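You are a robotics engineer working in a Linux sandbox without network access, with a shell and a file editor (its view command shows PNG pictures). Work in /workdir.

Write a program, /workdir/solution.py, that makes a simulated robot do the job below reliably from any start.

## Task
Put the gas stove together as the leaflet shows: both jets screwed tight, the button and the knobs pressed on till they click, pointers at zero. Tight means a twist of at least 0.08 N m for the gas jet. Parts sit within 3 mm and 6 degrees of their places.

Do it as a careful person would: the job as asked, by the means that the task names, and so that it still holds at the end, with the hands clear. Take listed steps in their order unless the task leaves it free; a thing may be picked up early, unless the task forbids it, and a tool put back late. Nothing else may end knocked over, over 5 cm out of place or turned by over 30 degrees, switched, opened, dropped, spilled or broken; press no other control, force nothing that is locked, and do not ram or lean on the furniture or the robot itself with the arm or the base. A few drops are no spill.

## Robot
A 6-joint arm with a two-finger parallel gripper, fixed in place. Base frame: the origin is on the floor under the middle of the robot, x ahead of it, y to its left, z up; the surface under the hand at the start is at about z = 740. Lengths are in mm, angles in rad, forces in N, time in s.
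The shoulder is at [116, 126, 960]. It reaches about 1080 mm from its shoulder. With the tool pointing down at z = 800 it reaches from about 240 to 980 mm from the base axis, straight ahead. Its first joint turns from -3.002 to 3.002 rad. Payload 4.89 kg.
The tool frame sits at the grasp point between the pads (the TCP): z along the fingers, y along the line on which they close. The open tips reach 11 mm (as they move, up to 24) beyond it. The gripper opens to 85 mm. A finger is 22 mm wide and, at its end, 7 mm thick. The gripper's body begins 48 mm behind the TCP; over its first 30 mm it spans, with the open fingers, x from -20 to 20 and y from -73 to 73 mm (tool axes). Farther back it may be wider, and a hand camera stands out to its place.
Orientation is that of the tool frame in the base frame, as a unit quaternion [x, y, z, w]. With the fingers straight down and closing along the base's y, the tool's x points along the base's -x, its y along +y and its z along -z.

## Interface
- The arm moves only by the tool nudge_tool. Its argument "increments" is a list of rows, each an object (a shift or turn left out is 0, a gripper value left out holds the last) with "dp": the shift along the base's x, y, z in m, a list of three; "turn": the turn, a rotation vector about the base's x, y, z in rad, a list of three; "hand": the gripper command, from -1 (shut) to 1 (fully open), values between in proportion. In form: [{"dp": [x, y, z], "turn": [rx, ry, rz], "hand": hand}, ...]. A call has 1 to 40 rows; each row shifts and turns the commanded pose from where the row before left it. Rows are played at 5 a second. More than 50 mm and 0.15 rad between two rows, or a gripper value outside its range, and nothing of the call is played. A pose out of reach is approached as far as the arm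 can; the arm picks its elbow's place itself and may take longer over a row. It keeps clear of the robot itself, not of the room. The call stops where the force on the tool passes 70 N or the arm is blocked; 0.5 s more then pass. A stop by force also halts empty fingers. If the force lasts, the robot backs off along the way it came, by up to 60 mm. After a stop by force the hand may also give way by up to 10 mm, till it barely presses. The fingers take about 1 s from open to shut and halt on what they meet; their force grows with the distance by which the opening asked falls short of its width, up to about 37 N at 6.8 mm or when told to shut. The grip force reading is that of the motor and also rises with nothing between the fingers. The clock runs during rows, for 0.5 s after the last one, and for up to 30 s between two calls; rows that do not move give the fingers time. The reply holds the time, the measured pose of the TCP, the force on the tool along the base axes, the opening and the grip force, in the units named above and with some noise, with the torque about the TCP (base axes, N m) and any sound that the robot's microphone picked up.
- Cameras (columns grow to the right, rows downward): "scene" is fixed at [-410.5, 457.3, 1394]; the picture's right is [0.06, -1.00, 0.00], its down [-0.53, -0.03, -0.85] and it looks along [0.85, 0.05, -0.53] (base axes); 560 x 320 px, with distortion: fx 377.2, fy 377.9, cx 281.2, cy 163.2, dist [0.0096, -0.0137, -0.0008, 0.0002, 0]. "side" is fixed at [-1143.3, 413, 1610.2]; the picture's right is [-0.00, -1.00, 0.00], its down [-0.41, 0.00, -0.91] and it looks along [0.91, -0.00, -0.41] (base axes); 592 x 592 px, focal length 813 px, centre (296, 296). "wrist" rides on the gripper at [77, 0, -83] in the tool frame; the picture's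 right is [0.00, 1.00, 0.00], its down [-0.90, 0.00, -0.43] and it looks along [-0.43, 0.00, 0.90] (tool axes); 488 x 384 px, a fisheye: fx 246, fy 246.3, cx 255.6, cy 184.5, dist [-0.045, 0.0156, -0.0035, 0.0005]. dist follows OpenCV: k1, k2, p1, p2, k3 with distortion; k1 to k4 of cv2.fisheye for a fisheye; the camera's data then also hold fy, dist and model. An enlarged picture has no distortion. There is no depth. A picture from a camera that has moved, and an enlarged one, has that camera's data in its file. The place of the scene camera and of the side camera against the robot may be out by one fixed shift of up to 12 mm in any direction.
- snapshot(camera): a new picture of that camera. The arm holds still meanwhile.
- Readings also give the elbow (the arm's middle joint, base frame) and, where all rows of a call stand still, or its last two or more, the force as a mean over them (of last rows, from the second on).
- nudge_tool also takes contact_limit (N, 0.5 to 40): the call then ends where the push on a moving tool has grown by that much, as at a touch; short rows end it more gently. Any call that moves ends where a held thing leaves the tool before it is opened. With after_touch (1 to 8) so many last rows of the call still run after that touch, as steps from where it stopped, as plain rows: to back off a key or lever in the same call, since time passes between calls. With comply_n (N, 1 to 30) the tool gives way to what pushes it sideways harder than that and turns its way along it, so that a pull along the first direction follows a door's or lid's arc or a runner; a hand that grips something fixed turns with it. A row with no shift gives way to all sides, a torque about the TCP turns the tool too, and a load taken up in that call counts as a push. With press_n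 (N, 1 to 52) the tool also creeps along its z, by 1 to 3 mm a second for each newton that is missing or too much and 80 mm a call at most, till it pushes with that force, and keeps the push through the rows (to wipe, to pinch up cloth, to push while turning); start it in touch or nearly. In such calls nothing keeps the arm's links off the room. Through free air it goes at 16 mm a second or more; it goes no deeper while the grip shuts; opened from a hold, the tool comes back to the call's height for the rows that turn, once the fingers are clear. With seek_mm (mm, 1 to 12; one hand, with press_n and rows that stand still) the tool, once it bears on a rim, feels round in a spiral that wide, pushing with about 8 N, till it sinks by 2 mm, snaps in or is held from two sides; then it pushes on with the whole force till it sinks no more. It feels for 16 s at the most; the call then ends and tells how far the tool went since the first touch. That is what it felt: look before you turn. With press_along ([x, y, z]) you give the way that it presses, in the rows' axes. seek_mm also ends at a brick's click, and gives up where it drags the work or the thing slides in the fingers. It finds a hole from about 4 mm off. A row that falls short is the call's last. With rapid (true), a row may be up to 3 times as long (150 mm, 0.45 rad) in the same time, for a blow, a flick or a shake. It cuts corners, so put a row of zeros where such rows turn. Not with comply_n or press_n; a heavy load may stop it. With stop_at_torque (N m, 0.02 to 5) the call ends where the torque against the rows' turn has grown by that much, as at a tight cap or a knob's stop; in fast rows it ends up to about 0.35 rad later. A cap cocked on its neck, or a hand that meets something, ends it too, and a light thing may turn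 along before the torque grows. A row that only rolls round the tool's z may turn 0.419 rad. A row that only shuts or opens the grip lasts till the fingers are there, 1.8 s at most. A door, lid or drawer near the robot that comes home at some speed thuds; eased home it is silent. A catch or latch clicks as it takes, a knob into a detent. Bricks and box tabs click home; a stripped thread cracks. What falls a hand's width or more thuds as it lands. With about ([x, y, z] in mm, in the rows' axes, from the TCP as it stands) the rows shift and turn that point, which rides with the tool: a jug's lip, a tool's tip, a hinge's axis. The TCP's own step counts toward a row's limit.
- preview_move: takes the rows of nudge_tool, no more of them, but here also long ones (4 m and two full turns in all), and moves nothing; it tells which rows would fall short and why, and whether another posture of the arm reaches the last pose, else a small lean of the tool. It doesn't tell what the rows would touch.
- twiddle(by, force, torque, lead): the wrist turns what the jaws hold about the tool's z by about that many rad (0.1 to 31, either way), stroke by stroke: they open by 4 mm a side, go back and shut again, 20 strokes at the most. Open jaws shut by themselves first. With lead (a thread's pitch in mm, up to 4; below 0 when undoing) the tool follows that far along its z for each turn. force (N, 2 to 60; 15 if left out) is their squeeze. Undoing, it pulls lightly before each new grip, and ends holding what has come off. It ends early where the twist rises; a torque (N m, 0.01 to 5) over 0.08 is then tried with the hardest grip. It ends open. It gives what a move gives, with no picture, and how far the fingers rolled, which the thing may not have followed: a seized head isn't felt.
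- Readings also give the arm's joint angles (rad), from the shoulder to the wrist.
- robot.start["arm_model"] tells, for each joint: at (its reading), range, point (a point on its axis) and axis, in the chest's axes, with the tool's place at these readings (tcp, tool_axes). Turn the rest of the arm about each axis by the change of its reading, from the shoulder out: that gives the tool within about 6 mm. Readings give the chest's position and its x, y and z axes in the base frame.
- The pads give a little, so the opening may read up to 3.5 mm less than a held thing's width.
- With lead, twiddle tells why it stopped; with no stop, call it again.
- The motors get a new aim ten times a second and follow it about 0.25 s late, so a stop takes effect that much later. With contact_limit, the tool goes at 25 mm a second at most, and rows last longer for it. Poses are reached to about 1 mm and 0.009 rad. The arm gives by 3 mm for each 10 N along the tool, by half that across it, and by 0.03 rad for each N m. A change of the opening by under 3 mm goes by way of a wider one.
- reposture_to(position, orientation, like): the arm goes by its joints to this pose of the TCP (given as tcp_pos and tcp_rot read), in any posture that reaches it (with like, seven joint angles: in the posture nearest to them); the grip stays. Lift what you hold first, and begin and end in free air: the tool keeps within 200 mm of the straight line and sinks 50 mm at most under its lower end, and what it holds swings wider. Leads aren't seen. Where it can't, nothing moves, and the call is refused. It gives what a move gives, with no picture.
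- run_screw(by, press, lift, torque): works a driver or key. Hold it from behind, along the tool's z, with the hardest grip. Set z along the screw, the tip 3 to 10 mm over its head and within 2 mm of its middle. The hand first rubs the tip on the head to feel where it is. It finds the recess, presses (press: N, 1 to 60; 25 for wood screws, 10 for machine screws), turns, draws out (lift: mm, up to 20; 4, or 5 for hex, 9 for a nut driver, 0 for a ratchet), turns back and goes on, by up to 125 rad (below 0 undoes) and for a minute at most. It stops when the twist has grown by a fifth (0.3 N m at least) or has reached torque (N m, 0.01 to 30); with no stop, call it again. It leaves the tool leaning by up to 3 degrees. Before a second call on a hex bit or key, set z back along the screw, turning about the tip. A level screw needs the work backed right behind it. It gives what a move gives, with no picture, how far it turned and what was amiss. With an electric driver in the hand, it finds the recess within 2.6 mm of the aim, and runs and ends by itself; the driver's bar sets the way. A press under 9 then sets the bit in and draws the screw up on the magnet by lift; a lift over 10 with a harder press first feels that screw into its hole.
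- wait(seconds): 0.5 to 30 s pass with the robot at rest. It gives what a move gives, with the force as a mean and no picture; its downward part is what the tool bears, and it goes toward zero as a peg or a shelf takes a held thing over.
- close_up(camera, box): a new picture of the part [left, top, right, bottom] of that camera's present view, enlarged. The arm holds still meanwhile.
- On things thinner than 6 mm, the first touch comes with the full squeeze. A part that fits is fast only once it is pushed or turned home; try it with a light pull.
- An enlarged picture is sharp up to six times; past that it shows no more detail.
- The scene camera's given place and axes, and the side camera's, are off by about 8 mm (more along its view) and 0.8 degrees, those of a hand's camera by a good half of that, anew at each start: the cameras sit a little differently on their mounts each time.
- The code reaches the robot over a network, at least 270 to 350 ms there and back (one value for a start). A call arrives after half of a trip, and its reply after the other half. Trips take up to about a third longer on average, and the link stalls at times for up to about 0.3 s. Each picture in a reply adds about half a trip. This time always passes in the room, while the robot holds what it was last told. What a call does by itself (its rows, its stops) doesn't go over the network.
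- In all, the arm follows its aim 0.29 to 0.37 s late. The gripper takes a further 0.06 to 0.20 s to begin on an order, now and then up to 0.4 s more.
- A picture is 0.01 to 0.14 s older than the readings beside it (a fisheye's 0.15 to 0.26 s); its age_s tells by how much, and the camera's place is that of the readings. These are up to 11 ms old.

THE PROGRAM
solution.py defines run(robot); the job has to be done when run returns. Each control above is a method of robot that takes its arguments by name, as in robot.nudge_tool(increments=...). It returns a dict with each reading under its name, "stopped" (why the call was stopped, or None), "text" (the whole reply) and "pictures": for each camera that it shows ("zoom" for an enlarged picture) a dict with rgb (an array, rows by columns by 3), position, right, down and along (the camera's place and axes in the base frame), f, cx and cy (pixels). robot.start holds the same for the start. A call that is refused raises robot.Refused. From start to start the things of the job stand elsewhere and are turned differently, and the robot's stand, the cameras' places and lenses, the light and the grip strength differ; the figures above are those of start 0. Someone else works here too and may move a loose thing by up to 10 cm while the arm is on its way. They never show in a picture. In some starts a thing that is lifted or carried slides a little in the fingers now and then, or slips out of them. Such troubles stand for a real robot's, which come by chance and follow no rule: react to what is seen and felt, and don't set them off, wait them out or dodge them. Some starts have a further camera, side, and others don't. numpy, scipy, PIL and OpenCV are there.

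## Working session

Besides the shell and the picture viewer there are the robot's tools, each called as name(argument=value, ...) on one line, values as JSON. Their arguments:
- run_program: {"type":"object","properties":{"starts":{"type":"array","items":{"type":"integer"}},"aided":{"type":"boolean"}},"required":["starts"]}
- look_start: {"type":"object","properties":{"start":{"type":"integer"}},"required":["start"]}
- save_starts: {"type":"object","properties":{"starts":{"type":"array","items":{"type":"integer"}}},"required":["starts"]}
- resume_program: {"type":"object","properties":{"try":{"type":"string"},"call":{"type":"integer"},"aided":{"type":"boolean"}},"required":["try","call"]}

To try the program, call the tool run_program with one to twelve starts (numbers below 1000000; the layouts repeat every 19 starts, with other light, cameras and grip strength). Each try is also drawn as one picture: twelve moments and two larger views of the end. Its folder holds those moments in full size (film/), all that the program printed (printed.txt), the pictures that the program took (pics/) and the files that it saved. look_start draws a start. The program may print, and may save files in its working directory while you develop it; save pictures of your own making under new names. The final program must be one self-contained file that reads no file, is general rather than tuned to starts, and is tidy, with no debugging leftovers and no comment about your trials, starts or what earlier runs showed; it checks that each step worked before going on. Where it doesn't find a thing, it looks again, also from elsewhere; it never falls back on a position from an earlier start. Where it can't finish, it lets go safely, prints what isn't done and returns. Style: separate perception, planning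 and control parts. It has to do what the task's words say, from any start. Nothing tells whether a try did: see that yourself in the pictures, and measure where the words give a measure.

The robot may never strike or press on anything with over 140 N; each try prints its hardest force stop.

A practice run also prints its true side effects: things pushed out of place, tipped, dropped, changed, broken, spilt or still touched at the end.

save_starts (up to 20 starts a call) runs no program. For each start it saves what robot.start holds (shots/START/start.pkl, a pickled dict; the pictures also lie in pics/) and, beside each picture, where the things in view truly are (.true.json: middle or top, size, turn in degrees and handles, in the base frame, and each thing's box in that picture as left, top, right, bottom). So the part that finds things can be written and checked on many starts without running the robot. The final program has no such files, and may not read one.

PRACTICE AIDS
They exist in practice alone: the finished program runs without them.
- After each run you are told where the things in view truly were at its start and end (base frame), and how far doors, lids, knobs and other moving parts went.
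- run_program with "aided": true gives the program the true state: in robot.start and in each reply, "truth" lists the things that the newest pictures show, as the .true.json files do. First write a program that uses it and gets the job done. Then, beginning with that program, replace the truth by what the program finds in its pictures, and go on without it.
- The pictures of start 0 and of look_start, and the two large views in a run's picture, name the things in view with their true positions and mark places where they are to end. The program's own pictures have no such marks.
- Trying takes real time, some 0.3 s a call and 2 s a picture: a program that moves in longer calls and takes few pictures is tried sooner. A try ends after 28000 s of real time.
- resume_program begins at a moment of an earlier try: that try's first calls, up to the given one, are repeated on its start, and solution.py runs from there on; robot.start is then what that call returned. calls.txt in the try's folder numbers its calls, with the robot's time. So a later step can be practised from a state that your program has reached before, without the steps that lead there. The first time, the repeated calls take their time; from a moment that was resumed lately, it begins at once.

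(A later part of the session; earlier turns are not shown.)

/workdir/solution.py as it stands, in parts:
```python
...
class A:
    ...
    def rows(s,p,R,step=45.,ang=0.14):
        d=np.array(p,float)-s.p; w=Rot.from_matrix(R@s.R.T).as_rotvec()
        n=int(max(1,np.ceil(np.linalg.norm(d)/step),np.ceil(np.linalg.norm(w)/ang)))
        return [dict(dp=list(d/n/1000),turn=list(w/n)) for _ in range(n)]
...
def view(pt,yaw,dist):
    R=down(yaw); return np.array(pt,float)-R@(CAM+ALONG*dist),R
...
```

run_program(starts=[3,9,13])

```text
start 3: the program ran to its end; ended at 53 s after 39 calls; force stops 0; side effects: none; picture: runs/009_start3/film.png
truly, at the start (base frame, mm): gas stove body middle [488.0, 604.0, 775.0], turned -46.0 degrees; drip dish middle [383.0, 857.0, 749.0], turned -43.0 degrees; mixer tube middle [233.0, 624.0, 760.0], turned -48.0 degrees; large flame crown middle [377.0, 432.0, 752.0], turned 49.0 degrees; large burner cap middle [82.0, 697.0, 747.0], turned -165.0 degrees; lower pan bar middle [306.0, 906.0, 793.0], turned 43.0 degrees; upper pan bar middle [279.0, 936.0, 793.0], turned 43.0 degrees; drip dish middle [735.0, 472.0, 749.0], turned -54.0 degrees; mixer tube middle [455.0, 319.0, 760.0], turned 103.0 degrees; small flame crown middle [581.0, 376.0, 752.0], turned -152.0 degrees; small burner cap middle [523.0, 176.0, 747.0], turned 165.0 degrees; lower pan bar middle [775.0, 302.0, 793.0], turned 63.0 degrees; upper pan bar middle [811.0, 284.0, 793.0], turned 63.0 degrees; gas jet middle [149.0, 652.0, 748.0], turned 106.0 degrees; stove knob middle [285.0, 709.0, 753.0], turned -72.0 degrees; gas jet middle [481.0, 277.0, 748.0], turned 169.0 degrees
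truly, at the end (base frame, mm): gas stove body middle [488.0, 604.0, 775.0], turned -46.0 degrees; drip dish middle [383.0, 857.0, 749.0], turned -43.0 degrees; mixer tube middle [233.0, 624.0, 760.0], turned -48.0 degrees; large flame crown middle [377.0, 432.0, 752.0], turned 49.0 degrees; large burner cap middle [82.0, 697.0, 747.0], turned -165.0 degrees; lower pan bar middle [306.0, 906.0, 793.0], turned 43.0 degrees; upper pan bar middle [279.0, 936.0, 793.0], turned 43.0 degrees; drip dish middle [735.0, 472.0, 749.0], turned -54.0 degrees; mixer tube middle [455.0, 319.0, 760.0], turned 103.0 degrees; small flame crown middle [581.0, 376.0, 752.0], turned -152.0 degrees; small burner cap middle [523.0, 176.0, 747.0], turned 165.0 degrees; lower pan bar middle [775.0, 302.0, 793.0], turned 63.0 degrees; upper pan bar middle [811.0, 284.0, 793.0], turned 63.0 degrees; gas jet middle [149.0, 652.0, 748.0], turned 106.0 degrees; stove knob middle [285.0, 709.0, 753.0], turned -72.0 degrees; gas jet middle [481.0, 277.0, 748.0], turned 169.0 degrees
fast [-0.5  0.2 -0.7] [-0.002 -0.002 -0.   ] 1.7
still [-0.1  0.  -0.8] [0. 0. 0.] 2.8
still [-0.1  0.  -0.8] [0. 0. 0.] 4.0
fast+still [-0.4 -0.5  0.1] [0.002 0.002 0.   ] 5.6
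still [-0.6 -0.3  0.2] [0. 0. 0.] 6.8
eased [ 0.2 -0.5 -1. ] [0. 0. 0.] 8.5
still [ 0.4 -0.5 -1. ] [0. 0. 0.] 9.8
x.3 [ 0.1 -0.5 -1. ] [0. 0. 0.] 11.0
x.3 [-0.4 -0.5  0.2] [0. 0. 0.] 12.2
x.3 [0.5 0.2 0. ] [0. 0. 0.] 13.4
x.3 [0.  0.1 0.1] [0. 0. 0.] 14.6
x.3 [-0.3  0.1  0.1] [0. 0. 0.] 15.8
x.3 [-0.6  0.1  0. ] [0. 0. 0.] 17.0
updown [-0.6  0.1  0.5] [0. 0. 0.] 18.3
updown [-0.5 -0.1  0.9] [0. 0. 0.] 19.7
updown [-0.6  0.1 -0.2] [0. 0. 0.] 21.1
z3 [-0.4  0.   0.3] [0. 0. 0.] 22.3
z3 [ 0.1 -0.5 -0.1] [0. 0. 0.] 23.5
z3 [-0.3  0.  -0.1] [0. 0. 0.] 24.6
z3 [-0.4 -0.4  0.5] [0. 0. 0.] 25.9
z3 [-0.3 -0.1  0.3] [0. 0. 0.] 27.0
z1.5x4 [-0.5 -0.2  0.3] [0. 0. 0.] 28.8
z1.5x4 [-0.1  0.   0.5] [0. 0. 0.] 30.6
z1.5x4 [-0.6 -0.2  0.3] [0. 0. 0.] 32.3
z1.5x4 [-0.1 -0.1  0. ] [0. 0. 0.] 34.1
z5x2 [-0.2 -0.1  0. ] [0. 0. 0.] 35.5
z5x2 [-0.1 -0.1  0.1] [0. 0. 0.] 36.9
z5x2 [-0.4 -0.2  0.3] [0. 0. 0.] 38.3
z.5x6 [-0.7 -0.3 -0.1] [0. 0. 0.] 40.4
z.5x6 [-0.4 -0.2 -0.1] [0. 0. 0.] 42.6
z.5x6 [-0.3 -0.2 -0.1] [0. 0. 0.] 44.8
z20 [-0.4 -0.2 -0.1] [0. 0. 0.] 45.9
z20 [-0.6 -0.1  0.5] [0. 0. 0.] 47.1
z20 [-0.1 -0.1  0.4] [0. 0. 0.] 48.3
roll [-0.2 -0.1  0.3] [ 0.002  0.002 -0.001] 49.7
roll [-0.1 -0.1  0.3] [ 0.     0.001 -0.001] 51.0
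roll [-0.1 -0.1  0.3] [-0.002  0.002  0.005] 52.4
-13 is not a number from 0 to 320
wall 1797872318.4024894 1797872353.0640638

start 9: the program ran to its end; ended at 57 s after 39 calls; force stops 0; side effects: none; picture: runs/009_start9/film.png
truly, at the start (base frame, mm): gas stove body middle [586.0, -79.0, 775.0], turned -92.0 degrees; drip dish middle [710.0, 185.0, 749.0], turned -90.0 degrees; mixer tube middle [376.0, -90.0, 760.0], turned -124.0 degrees; large flame crown middle [524.0, 202.0, 752.0], turned 153.0 degrees; large burner cap middle [429.0, 247.0, 747.0], turned -36.0 degrees; lower pan bar middle [745.0, 307.0, 793.0], turned 4.0 degrees; upper pan bar middle [742.0, 347.0, 793.0], turned 4.0 degrees; drip dish middle [687.0, -342.0, 749.0], turned -171.0 degrees; mixer tube middle [717.0, -561.0, 760.0], turned -72.0 degrees; small flame crown middle [515.0, -573.0, 752.0], turned 178.0 degrees; small burner cap middle [260.0, -323.0, 747.0], turned -55.0 degrees; lower pan bar middle [684.0, -438.0, 793.0], turned -3.0 degrees; upper pan bar middle [682.0, -478.0, 793.0], turned -3.0 degrees; gas jet middle [372.0, 93.0, 748.0], turned -37.0 degrees; stove knob middle [611.0, 175.0, 753.0], turned -35.0 degrees; gas jet middle [452.0, -310.0, 748.0], turned 164.0 degrees
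truly, at the end (base frame, mm): gas stove body middle [586.0, -79.0, 775.0], turned -92.0 degrees; drip dish middle [710.0, 185.0, 749.0], turned -90.0 degrees; mixer tube middle [376.0, -90.0, 760.0], turned -124.0 degrees; large flame crown middle [524.0, 202.0, 752.0], turned 153.0 degrees; large burner cap middle [429.0, 247.0, 747.0], turned -36.0 degrees; lower pan bar middle [745.0, 307.0, 793.0], turned 4.0 degrees; upper pan bar middle [742.0, 347.0, 793.0], turned 4.0 degrees; drip dish middle [687.0, -342.0, 749.0], turned -171.0 degrees; mixer tube middle [717.0, -561.0, 760.0], turned -72.0 degrees; small flame crown middle [515.0, -573.0, 752.0], turned 178.0 degrees; small burner cap middle [260.0, -323.0, 747.0], turned -55.0 degrees; lower pan bar middle [684.0, -438.0, 793.0], turned -3.0 degrees; upper pan bar middle [682.0, -478.0, 793.0], turned -3.0 degrees; gas jet middle [372.0, 93.0, 748.0], turned -37.0 degrees; stove knob middle [611.0, 175.0, 753.0], turned -35.0 degrees; gas jet middle [452.0, -310.0, 748.0], turned 164.0 degrees
fast [-0.2  0.6 -0.1] [-0.002 -0.002 -0.   ] 1.7
still [ 0.1  0.4 -0.1] [0. 0. 0.] 3.0
still [ 0.1  0.4 -0.1] [0. 0. 0.] 4.3
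fast+still [ 1.7  0.5 -0.8] [-0.     0.002 -0.002] 6.0
still [ 1.4  0.7 -0.7] [ 0.     0.    -0.002] 7.3
eased [-0.1 -0.6 -0.1] [0. 0. 0.] 9.1
still [ 0.1 -0.5 -0.2] [0. 0. 0.] 10.5
x.3 [-0.2 -0.5 -0.2] [0. 0. 0.] 11.7
x.3 [ 0.3  0.  -0.1] [-0.002 -0.     0.   ] 13.0
x.3 [ 0.   0.  -0.1] [0. 0. 0.] 14.3
x.3 [-0.3  0.  -0.1] [0. 0. 0.] 15.5
x.3 [-0.6  0.  -0.1] [0. 0. 0.] 16.8
x.3 [ 0.1  0.6 -0.1] [-0.002 -0.     0.   ] 18.1
updown [0.1 0.5 0.3] [0. 0. 0.] 19.6
updown [ 0.1  0.6 -0.3] [0. 0. 0.] 21.1
updown [0.1 0.6 0.1] [0. 0. 0.] 22.5
z3 [ 0.1  0.6 -0.1] [0. 0. 0.] 23.9
z3 [ 0.7 -0.5 -0.2] [0. 0. 0.] 25.1
z3 [0.1 0.4 0. ] [-0.002 -0.     0.   ] 26.4
z3 [0.3 0.5 0.1] [0. 0. 0.] 27.7
z3 [ 0.2  0.5 -0. ] [0. 0. 0.] 29.1
z1.5x4 [-0.2  0.3  0.1] [-0.002 -0.     0.   ] 31.0
z1.5x4 [ 0.1  0.4 -0.3] [0. 0. 0.] 32.8
z1.5x4 [-0.3 -0.2 -0.1] [-0.     0.002  0.   ] 34.7
z1.5x4 [ 0.  0. -0.] [0. 0. 0.] 36.7
z5x2 [ 0.1 -0.2  0.3] [0. 0. 0.] 38.1
z5x2 [ 0.1  0.  -0.3] [0. 0. 0.] 39.6
z5x2 [ 0.   0.  -0.5] [-0.002  0.002  0.   ] 41.1
z.5x6 [ 0.  -0.1  0.5] [0. 0. 0.] 43.3
z.5x6 [-0.2  0.  -0.6] [0. 0. 0.] 45.6
z.5x6 [ 0.  -0.1  0.2] [0. 0. 0.] 47.8
z20 [-0.4 -0.2 -0.3] [0. 0. 0.] 49.1
z20 [-0.2 -0.1 -0.5] [0. 0. 0.] 50.4
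z20 [-0.3  0.  -0.6] [0. 0. 0.] 51.7
roll [-0.3  0.  -0.7] [ 0.     0.001 -0.003] 53.1
roll [-0.2  0.  -0.6] [0.    0.002 0.003] 54.6
roll [-0.2 -0.1  0.1] [-0.002  0.001 -0.003] 56.1
-10 is not a number from 0 to 592
wall 1797872318.375614 1797872356.5326571

start 13: the program ran to its end; ended at 53 s after 39 calls; force stops 0; side effects: none; picture: runs/009_start13/film.png
truly, at the start (base frame, mm): gas stove body middle [525.0, 370.0, 775.0], turned 51.0 degrees; drip dish middle [461.0, 679.0, 749.0], turned -45.0 degrees; mixer tube middle [332.0, 476.0, 760.0], turned -147.0 degrees; large flame crown middle [420.0, 518.0, 752.0], turned 127.0 degrees; large burner cap middle [108.0, 503.0, 747.0], turned 87.0 degrees; lower pan bar middle [379.0, 767.0, 793.0], turned 44.0 degrees; upper pan bar middle [351.0, 796.0, 793.0], turned 44.0 degrees; drip dish middle [839.0, 324.0, 749.0], turned -48.0 degrees; mixer tube middle [523.0, 0.0, 760.0], turned -94.0 degrees; small flame crown middle [695.0, 279.0, 752.0], turned 99.0 degrees; small burner cap middle [799.0, -31.0, 747.0], turned 115.0 degrees; lower pan bar middle [926.0, 253.0, 793.0], turned 27.0 degrees; upper pan bar middle [944.0, 217.0, 793.0], turned 27.0 degrees; gas jet middle [274.0, 569.0, 748.0], turned -180.0 degrees; stove knob middle [228.0, 489.0, 753.0], turned -35.0 degrees; gas jet middle [617.0, 230.0, 748.0], turned -30.0 degrees
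truly, at the end (base frame, mm): gas stove body middle [525.0, 370.0, 775.0], turned 51.0 degrees; drip dish middle [461.0, 679.0, 749.0], turned -45.0 degrees; mixer tube middle [332.0, 476.0, 760.0], turned -147.0 degrees; large flame crown middle [420.0, 518.0, 752.0], turned 127.0 degrees; large burner cap middle [108.0, 503.0, 747.0], turned 87.0 degrees; lower pan bar middle [379.0, 767.0, 793.0], turned 44.0 degrees; upper pan bar middle [351.0, 796.0, 793.0], turned 44.0 degrees; drip dish middle [839.0, 324.0, 749.0], turned -48.0 degrees; mixer tube middle [523.0, 0.0, 760.0], turned -94.0 degrees; small flame crown middle [695.0, 279.0, 752.0], turned 99.0 degrees; small burner cap middle [799.0, -31.0, 747.0], turned 115.0 degrees; lower pan bar middle [926.0, 253.0, 793.0], turned 27.0 degrees; upper pan bar middle [944.0, 217.0, 793.0], turned 27.0 degrees; gas jet middle [274.0, 569.0, 748.0], turned -180.0 degrees; stove knob middle [228.0, 489.0, 753.0], turned -35.0 degrees; gas jet middle [617.0, 230.0, 748.0], turned -30.0 degrees
fast [ 0.6 -0.5  0.5] [-0.002 -0.002  0.   ] 1.6
still [ 0.7 -0.7  0.7] [0. 0. 0.] 2.8
still [ 0.7 -0.7  0.7] [0. 0. 0.] 3.9
fast+still [ 0.9 -0.4  0.1] [0.    0.002 0.   ] 5.5
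still [ 1.  -0.4 -0.2] [0. 0. 0.] 6.6
eased [-0.3 -0.9 -0.4] [0. 0. 0.] 8.4
still [-0.1 -1.  -0.4] [0. 0. 0.] 9.6
x.3 [-0.4 -1.  -0.4] [0. 0. 0.] 10.8
x.3 [ 0.6 -0.2 -0.3] [0. 0. 0.] 11.9
x.3 [ 0.3 -0.2 -0.4] [0. 0. 0.] 13.1
x.3 [-0.  -0.2 -0.4] [0. 0. 0.] 14.2
x.3 [-0.3 -0.2 -0.4] [0. 0. 0.] 15.4
x.3 [ 0.4 -0.3 -0.1] [0. 0. 0.] 16.5
updown [-0.5 -0.1  0. ] [0. 0. 0.] 17.9
updown [-0.3 -0.1  0. ] [0. 0. 0.] 19.3
updown [-0.2 -0.1  0.1] [0. 0. 0.] 20.6
z3 [-0.5  0.   0. ] [0. 0. 0.] 21.8
z3 [-0.2 -0.1 -0.2] [0. 0. 0.] 23.0
z3 [-0.2 -0.1  0.5] [0. 0. 0.] 24.1
z3 [-0.2 -0.2  0.3] [0. 0. 0.] 25.2
z3 [-0.3  0.  -0.2] [0. 0. 0.] 26.4
z1.5x4 [-0.  -0.2 -0.3] [0. 0. 0.] 28.1
z1.5x4 [-0.1 -0.1  0. ] [0. 0. 0.] 29.9
z1.5x4 [-0.1 -0.2  0. ] [0. 0. 0.] 31.6
z1.5x4 [-0.  -0.2  0.4] [0. 0. 0.] 33.4
z5x2 [-0.1 -0.2 -0.2] [0. 0. 0.] 34.7
z5x2 [ 0.2 -0.1  0. ] [0. 0. 0.] 36.1
z5x2 [ 0.2 -0.1  0.7] [0. 0. 0.] 37.5
z.5x6 [-0.3 -0.2  0.7] [0. 0. 0.] 39.6
z.5x6 [ 0.7 -0.5 -0.4] [0. 0. 0.] 41.8
z.5x6 [-0.4 -0.3 -0.3] [0. 0. 0.] 43.9
z20 [0.1 0.8 0. ] [0. 0. 0.] 45.1
z20 [ 1.1  0.4 -0.1] [0. 0. 0.] 46.2
z20 [ 0.6 -0.7  0.6] [0. 0. 0.] 47.4
roll [-0.5 -0.2  0.2] [0.    0.    0.004] 48.7
roll [-0.   0.7  0.5] [-0.     0.003  0.005] 50.1
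roll [-0.1 -0.1  0.3] [-0.001  0.003  0.003] 51.4
-29 is not a number from 0 to 320
wall 1797872318.4153152 1797872351.541388
```

```bash
mkdir -p /workdir/src; cd /workdir; cat > src/p0_head.py <<'EOF'
"""Puts the gas stove together in the order of its leaflet.

Lengths are in mm and angles in rad. A pose is a 4 x 4 matrix in the frame of the arm's readings.
The file has four parts: what is known of the kit, perception, planning and control.
"""
from dataclasses import dataclass, field
from itertools import combinations, product

import cv2
import numpy as np
from scipy.optimize import least_squares
from scipy.spatial import cKDTree
from scipy.spatial.transform import Rotation

cv2.setNumThreads(1)

UP = np.array([0.0, 0.0, 1.0])


def turn(x=0.0, y=0.0, z=0.0):
    """The pose that turns by a rotation vector."""
    pose = np.eye(4)
    pose[:3, :3] = Rotation.from_rotvec([x, y, z]).as_matrix()
    return pose


def shift(x=0.0, y=0.0, z=0.0):
    pose = np.eye(4)
    pose[:3, 3] = x, y, z
    return pose


def inverse(pose):
    return np.linalg.inv(pose)


def apply(pose, points):
    return np.asarray(points, float) @ pose[:3, :3].T + pose[:3, 3]


def rotvec(pose):
    return Rotation.from_matrix(pose[:3, :3]).as_rotvec()


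def yaw_of(pose):
    return np.arctan2(pose[1, 0] - pose[0, 1], pose[0, 0] + pose[1, 1])


def tilt_of(pose):
    return np.arccos(np.clip(pose[2, 2], -1, 1))


def wrap(angle):
    return (angle + np.pi) % (2 * np.pi) - np.pi


def unit(vectors):
    return vectors / np.maximum(np.linalg.norm(vectors, axis=-1, keepdims=True), 1e-9)


DOWN = turn(y=np.pi)    # fingers down; the hand's camera then looks ahead along +x
EOF
cat > dev/c1.py <<'EOF'
import pickle, time
TABLE_Z=740.; STOVE_H=46.
CAMERA_AT=np.array([77.,0,-83])
class View:
    def __init__(self, picture, error=np.zeros(6), bias=np.zeros(3)):
        self.picture=picture; self.rgb=picture['rgb']
        pose=np.eye(4); pose[:3,:3]=Rotation.from_matrix(np.array([picture[k] for k in ('right','down','along')]).T).as_matrix()
        pose[:3,3]=picture['position']-bias
        self.pose=pose@shift(*error[:3])@turn(*error[3:]); self.place=self.pose[:3,3]
        self.focal=np.array([picture['f'],picture.get('fy',picture['f'])]); self.centre=np.array([picture['cx'],picture['cy']])
    def project(self,points):
        v=(np.asarray(points,float)-self.place)@self.pose[:3,:3]
        xy=v[...,:2]/np.maximum(v[...,2:],1e-3); r=np.linalg.norm(xy,axis=-1,keepdims=True)
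        model,k=self.picture.get('model'),self.picture.get('dist')
        if model=='fisheye':
            a=np.arctan(r); xy=xy/np.maximum(r,1e-9)*a*np.polyval([*k[::-1],1],a*a)
        elif model=='radial':
            xy=xy*np.polyval([k[4],k[1],k[0],1],np.minimum(r,1.5)**2)
        return xy*self.focal+self.centre
    def plan(self,points):
        px=self.project(points).astype(np.float32)
        return cv2.remap(self.rgb,px[...,0],px[...,1],cv2.INTER_LINEAR).astype(np.float32)
def grid(frame,xs,ys):
    x,y=np.meshgrid(xs,ys); return apply(frame,np.stack([x,y,0*x],-1))
def find_stove(view,centre,span,step):
    axis=np.arange(-span,span,step); pts=grid(shift(*centre[:2],TABLE_Z+STOVE_H),axis,axis)
    rgb=view.plan(pts); blue=np.clip(((rgb[...,2]-rgb[...,0])/(rgb[...,2]+5)-0.3)/0.2,0,1)
    k=np.arange(-240,241,step); best=(-1,)
    for yaw in np.radians(np.arange(0,180,4)):
        q=np.abs(grid(turn(z=-yaw),k,k)); d=np.maximum(q[...,0]-180,q[...,1]-103)
        ker=(d<0)-0.7*((d>=0)&(d<25)); s=cv2.filter2D(blue,-1,(ker/(d<0).sum()).astype(np.float32),borderType=cv2.BORDER_CONSTANT)
        i=np.unravel_index(s.argmax(),s.shape)
        if s[i]>best[0]: best=(s[i],shift(*pts[i])@turn(z=yaw))
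    return best
class Kin:
    def __init__(s,start):
        m=start['arm_model']; P=np.array(m['point'])+start['chest position']; A=np.array(m['axis']); tcp=np.array(m['tcp'])+start['chest position']
        s.base=P[0]; gap=lambda p,i: np.linalg.norm(np.cross(p-P[i],A[i]))
        s.length=gap(P[3],1)+gap(P[4],3); s.tool=gap(tcp,5); W=tcp-s.tool*A[6]; s.side=(W-P[0])@A[1]; s.wrist=gap(W,4)
    def solve(s,pose):
        z=pose[:3,2]; W=pose[:3,3]-s.tool*z; v=W-s.base
        q1=np.arctan2(v[1],v[0])-np.arcsin(min(1,s.side/np.hypot(*v[:2]))); n=np.array([-np.sin(q1),np.cos(q1),0]); a=unit(np.cross(z,n))
        E=W-s.wrist*a-s.side*n; h=-pose[:3,0]
        return s.length-np.linalg.norm(E-s.base),q1,np.arctan2(np.cross(a,h)@z,a@h)
class Arm:
    def __init__(s,robot):
        s.robot=robot; s.take(robot.start); s.aim=s.pose.copy(); s.kin=Kin(robot.start); s.log=[('start',robot.start)]
    def take(s,r):
        s.pose=shift(*r['tcp_pos']); s.pose[:3,:3]=Rotation.from_quat(r['tcp_rot']).as_matrix(); s.r=r
    def go(s,T):
        _,a1,a6=s.kin.solve(s.aim); _,b1,b6=s.kin.solve(T)
        A,B=s.aim@DOWN,T@DOWN; ya,yb=yaw_of(A),yaw_of(B); want=(b1-b6)-(a1-a6); dy=want+wrap(yb-ya-want)
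        la,lb=rotvec(A@turn(z=-ya)),rotvec(B@turn(z=-yb)); d=T[:3,3]-s.aim[:3,3]
        n=int(np.ceil(max(1e-3,np.linalg.norm(d)/45,(abs(dy)+np.linalg.norm(lb-la))/0.14))); rows=[]; prev=s.aim
        for t in list(np.arange(1,n)/n)+[1-0.25/n,1]:
            P=shift(*(s.aim[:3,3]+t*d))@turn(*(la+t*(lb-la)))@turn(z=ya+t*dy)@DOWN
            rows.append(dict(dp=list((P[:3,3]-prev[:3,3])/1000),turn=list(rotvec(P@inverse(prev))))); prev=P
        for i in range(0,len(rows),40): s.take(s.robot.nudge_tool(increments=rows[i:i+40]))
        s.aim=T; e=s.pose[:3,3]-T[:3,3]
        if np.abs(e).max()>2 or s.r['stopped'] or abs(s.r['joint angles'][6]-b6)>0.02: print('err',e.round(1),s.r['stopped'],s.r['joint angles'],b1,b6)
    def snap(s,tag,cam='wrist'):
        r=s.robot.snapshot(camera=cam); s.log.append((tag,r)); return r['pictures'][cam]
    def zoom(s,tag,box,cam='wrist'):
        r=s.robot.close_up(camera=cam,box=[int(b) for b in box]); s.log.append((tag,r)); return r['pictures']['zoom']
def eye(pt,yaw,dist,tilt=0.,off=0.):
    "tool pose whose camera sees pt at dist, off rad ahead of the fingers' direction"
    T=shift(*pt)@turn(z=yaw)@DOWN@turn(y=tilt)
    return T@shift(*-(CAMERA_AT+dist*np.array([-np.sin(off),0,np.cos(off)])))
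def box(off,half):
    y=184.5+246*(off-0.445); h=246*half
    return [255.6-h,max(0,y-h),255.6+h,max(0,y-h)+2*h]
def run(robot):
    a=Arm(robot); k=a.kin
    s,S=find_stove(View(robot.start['pictures']['scene']),(0,0),1100,8)
    c=S[:3,3]; yaw=np.arctan2(c[1],c[0]); U=shift(c[0],c[1],0)@turn(z=yaw); print(round(s,2),c.round(),round(np.degrees(yaw_of(S))))
    T=a.aim.copy(); T[2,3]=1100; a.go(T)
    for fx,fy in ((-250,-240),(-250,0),(-250,240),(-10,240),(-10,0),(-10,-240)):
        T=U@shift(fx,fy,1100)@DOWN
        while k.solve(T)[0]<25: T=T@shift(10,0,0)
        a.go(T); p=a.snap('fish')
        a.zoom('left',[50,0,280,230]); a.zoom('right',[230,0,460,230])
        if fy==0 and fx==-10:
            s,S=find_stove(View(p),c,300,4); c=S[:3,3]; print(round(s,2),c.round(),round(np.degrees(yaw_of(S))))
            a.zoom('leaf',[170,170,340,340])
    q1=k.solve(shift(*c)@DOWN)[1]
    for u,q6,tilt,dist,half in ((0,0,0,370,.42),(-70,0,.35,230,.4),(70,0,-.3,230,.4),(0,-1.1,-.3,260,.38),(-70,-2.2,0,210,.42),(0,-2.2,.3,330,.3),(70,-1.1,.3,220,.4),(0,1.1,-.3,330,.3),(70,2.2,0,210,.42),(-70,1.1,.3,220,.4)):
        T=eye(apply(S,[u,0,0]),q1-q6,dist,tilt,0.15)
        if k.solve(T)[0]<15: print('skip',u,q6); continue
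        a.go(T); a.zoom('cal',box(.15,half))
    if 'side' in robot.start['pictures']:
        v=View(robot.start['pictures']['side']); y0=np.arctan2(v.pose[1,2],v.pose[0,2])
        for dy in (0,np.pi/2):
            T=shift(c[0]*.85,c[1]*.85,900)@turn(z=y0+dy)@DOWN
            if abs(k.solve(T)[2])>3: continue
            a.go(T); u=v.project(T[:3,3]+[0,0,110]); h=v.focal[0]*180/np.linalg.norm(T[:3,3]-v.place)
            try: a.zoom('hand',[u[0]-h,u[1]-h,u[0]+h,u[1]+h],'side')
            except Exception as e: print(e)
    pickle.dump(a.log,open('log.pkl','wb'))
EOF
cat src/p0_head.py dev/c1.py > solution.py; python3 -c "
import pickle,json,time
from solution import *
for s in range(19):
    d=pickle.load(open(f'shots/{s}/start.pkl','rb')); t=json.load(open(f'shots/{s}/pics/000_scene.true.json'))['things'][0]
    t0=time.time(); sc,S=find_stove(View(d['pictures']['scene']),(0,0),1100,8); k=Kin(d)
    T=shift(*d['tcp_pos'])@DOWN
    print(s,round(sc,2),(S[:2,3]-t['centre'][:2]).round(),round((np.degrees(yaw_of(S))-t['yaw']+90)%180-90),round(time.time()-t0,2),np.round(k.solve(T),3),d['joint angles'][0],np.round([k.length,k.tool,k.side,k.wrist],1))
"
```

```text
0 0.74 [-11. -16.] -1 0.42 [254.863  -0.418  -0.418] -0.417 [816.9 242.  134.  100. ]
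1 0.48 [1. 7.] 0 0.4 [304.55   -1.486  -1.486] -1.485 [817.1 242.  134.  100. ]
2 0.79 [-17.  -9.] 0 0.39 [418.246  -0.591  -0.591] -0.592 [817.  242.1 134.  100. ]
3 0.85 [-28.   0.] -2 0.4 [3.00038e+02 2.00000e-02 2.00000e-02] 0.017 [817.1 242.  134.  100. ]
4 0.83 [-32.  33.] -2 0.37 [302.235  -0.714  -0.714] -0.716 [816.9 242.1 134.  100.1]
5 0.77 [-25.  11.] -1 0.36 [3.22157e+02 2.36000e-01 2.36000e-01] 0.236 [817.  242.1 134.  100. ]
6 0.78 [-5. -5.] 2 0.36 [400.205  -0.634  -0.634] -0.635 [817.1 242.2 134.  100. ]
7 0.49 [-16. -21.] 2 0.38 [329.219   1.277   1.277] 1.278 [816.9 242.1 134.  100. ]
8 0.82 [-26. -15.] 1 0.38 [312.669  -0.332  -0.332] -0.332 [817.  242.  134.  100.1]
9 0.76 [ 2. 19.] 0 0.37 [3.2881e+02 3.5000e-02 3.5000e-02] 0.033 [816.9 242.1 134.1 100. ]
10 0.51 [-24.  14.] 0 0.38 [309.245  -0.322  -0.322] -0.321 [816.9 242.1 134.  100.1]
11 0.7 [ 3. 18.] 1 0.41 [3.42423e+02 2.79000e-01 2.79000e-01] 0.278 [817.  242.1 134.  100. ]
12 0.74 [-21.   9.] -1 0.37 [292.405   0.941   0.941] 0.941 [817.  242.1 134.  100.1]
13 0.59 [23. 10.] 1 0.36 [2.47121e+02 2.14000e-01 2.14000e-01] 0.215 [817.  242.1 134.  100. ]
14 0.86 [ 6. 10.] 2 0.4 [255.493  -0.458  -0.458] -0.459 [817.  242.1 134.  100. ]
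15 0.78 [-16.  38.] -1 0.39 [337.341  -0.891  -0.891] -0.89 [817.  242.1 134.  100.1]
16 0.61 [-12. -23.] -1 0.39 [2.70608e+02 5.00000e-02 5.00000e-02] 0.049 [817.1 242.1 134.   99.9]
17 0.85 [-17.  17.] -2 0.39 [3.16774e+02 1.32000e-01 1.32000e-01] 0.133 [817. 242. 134. 100.]
18 0.54 [-31.  41.] 1 0.37 [282.859  -1.33   -1.33 ] -1.33 [816.9 242.1 134.1 100. ]
```

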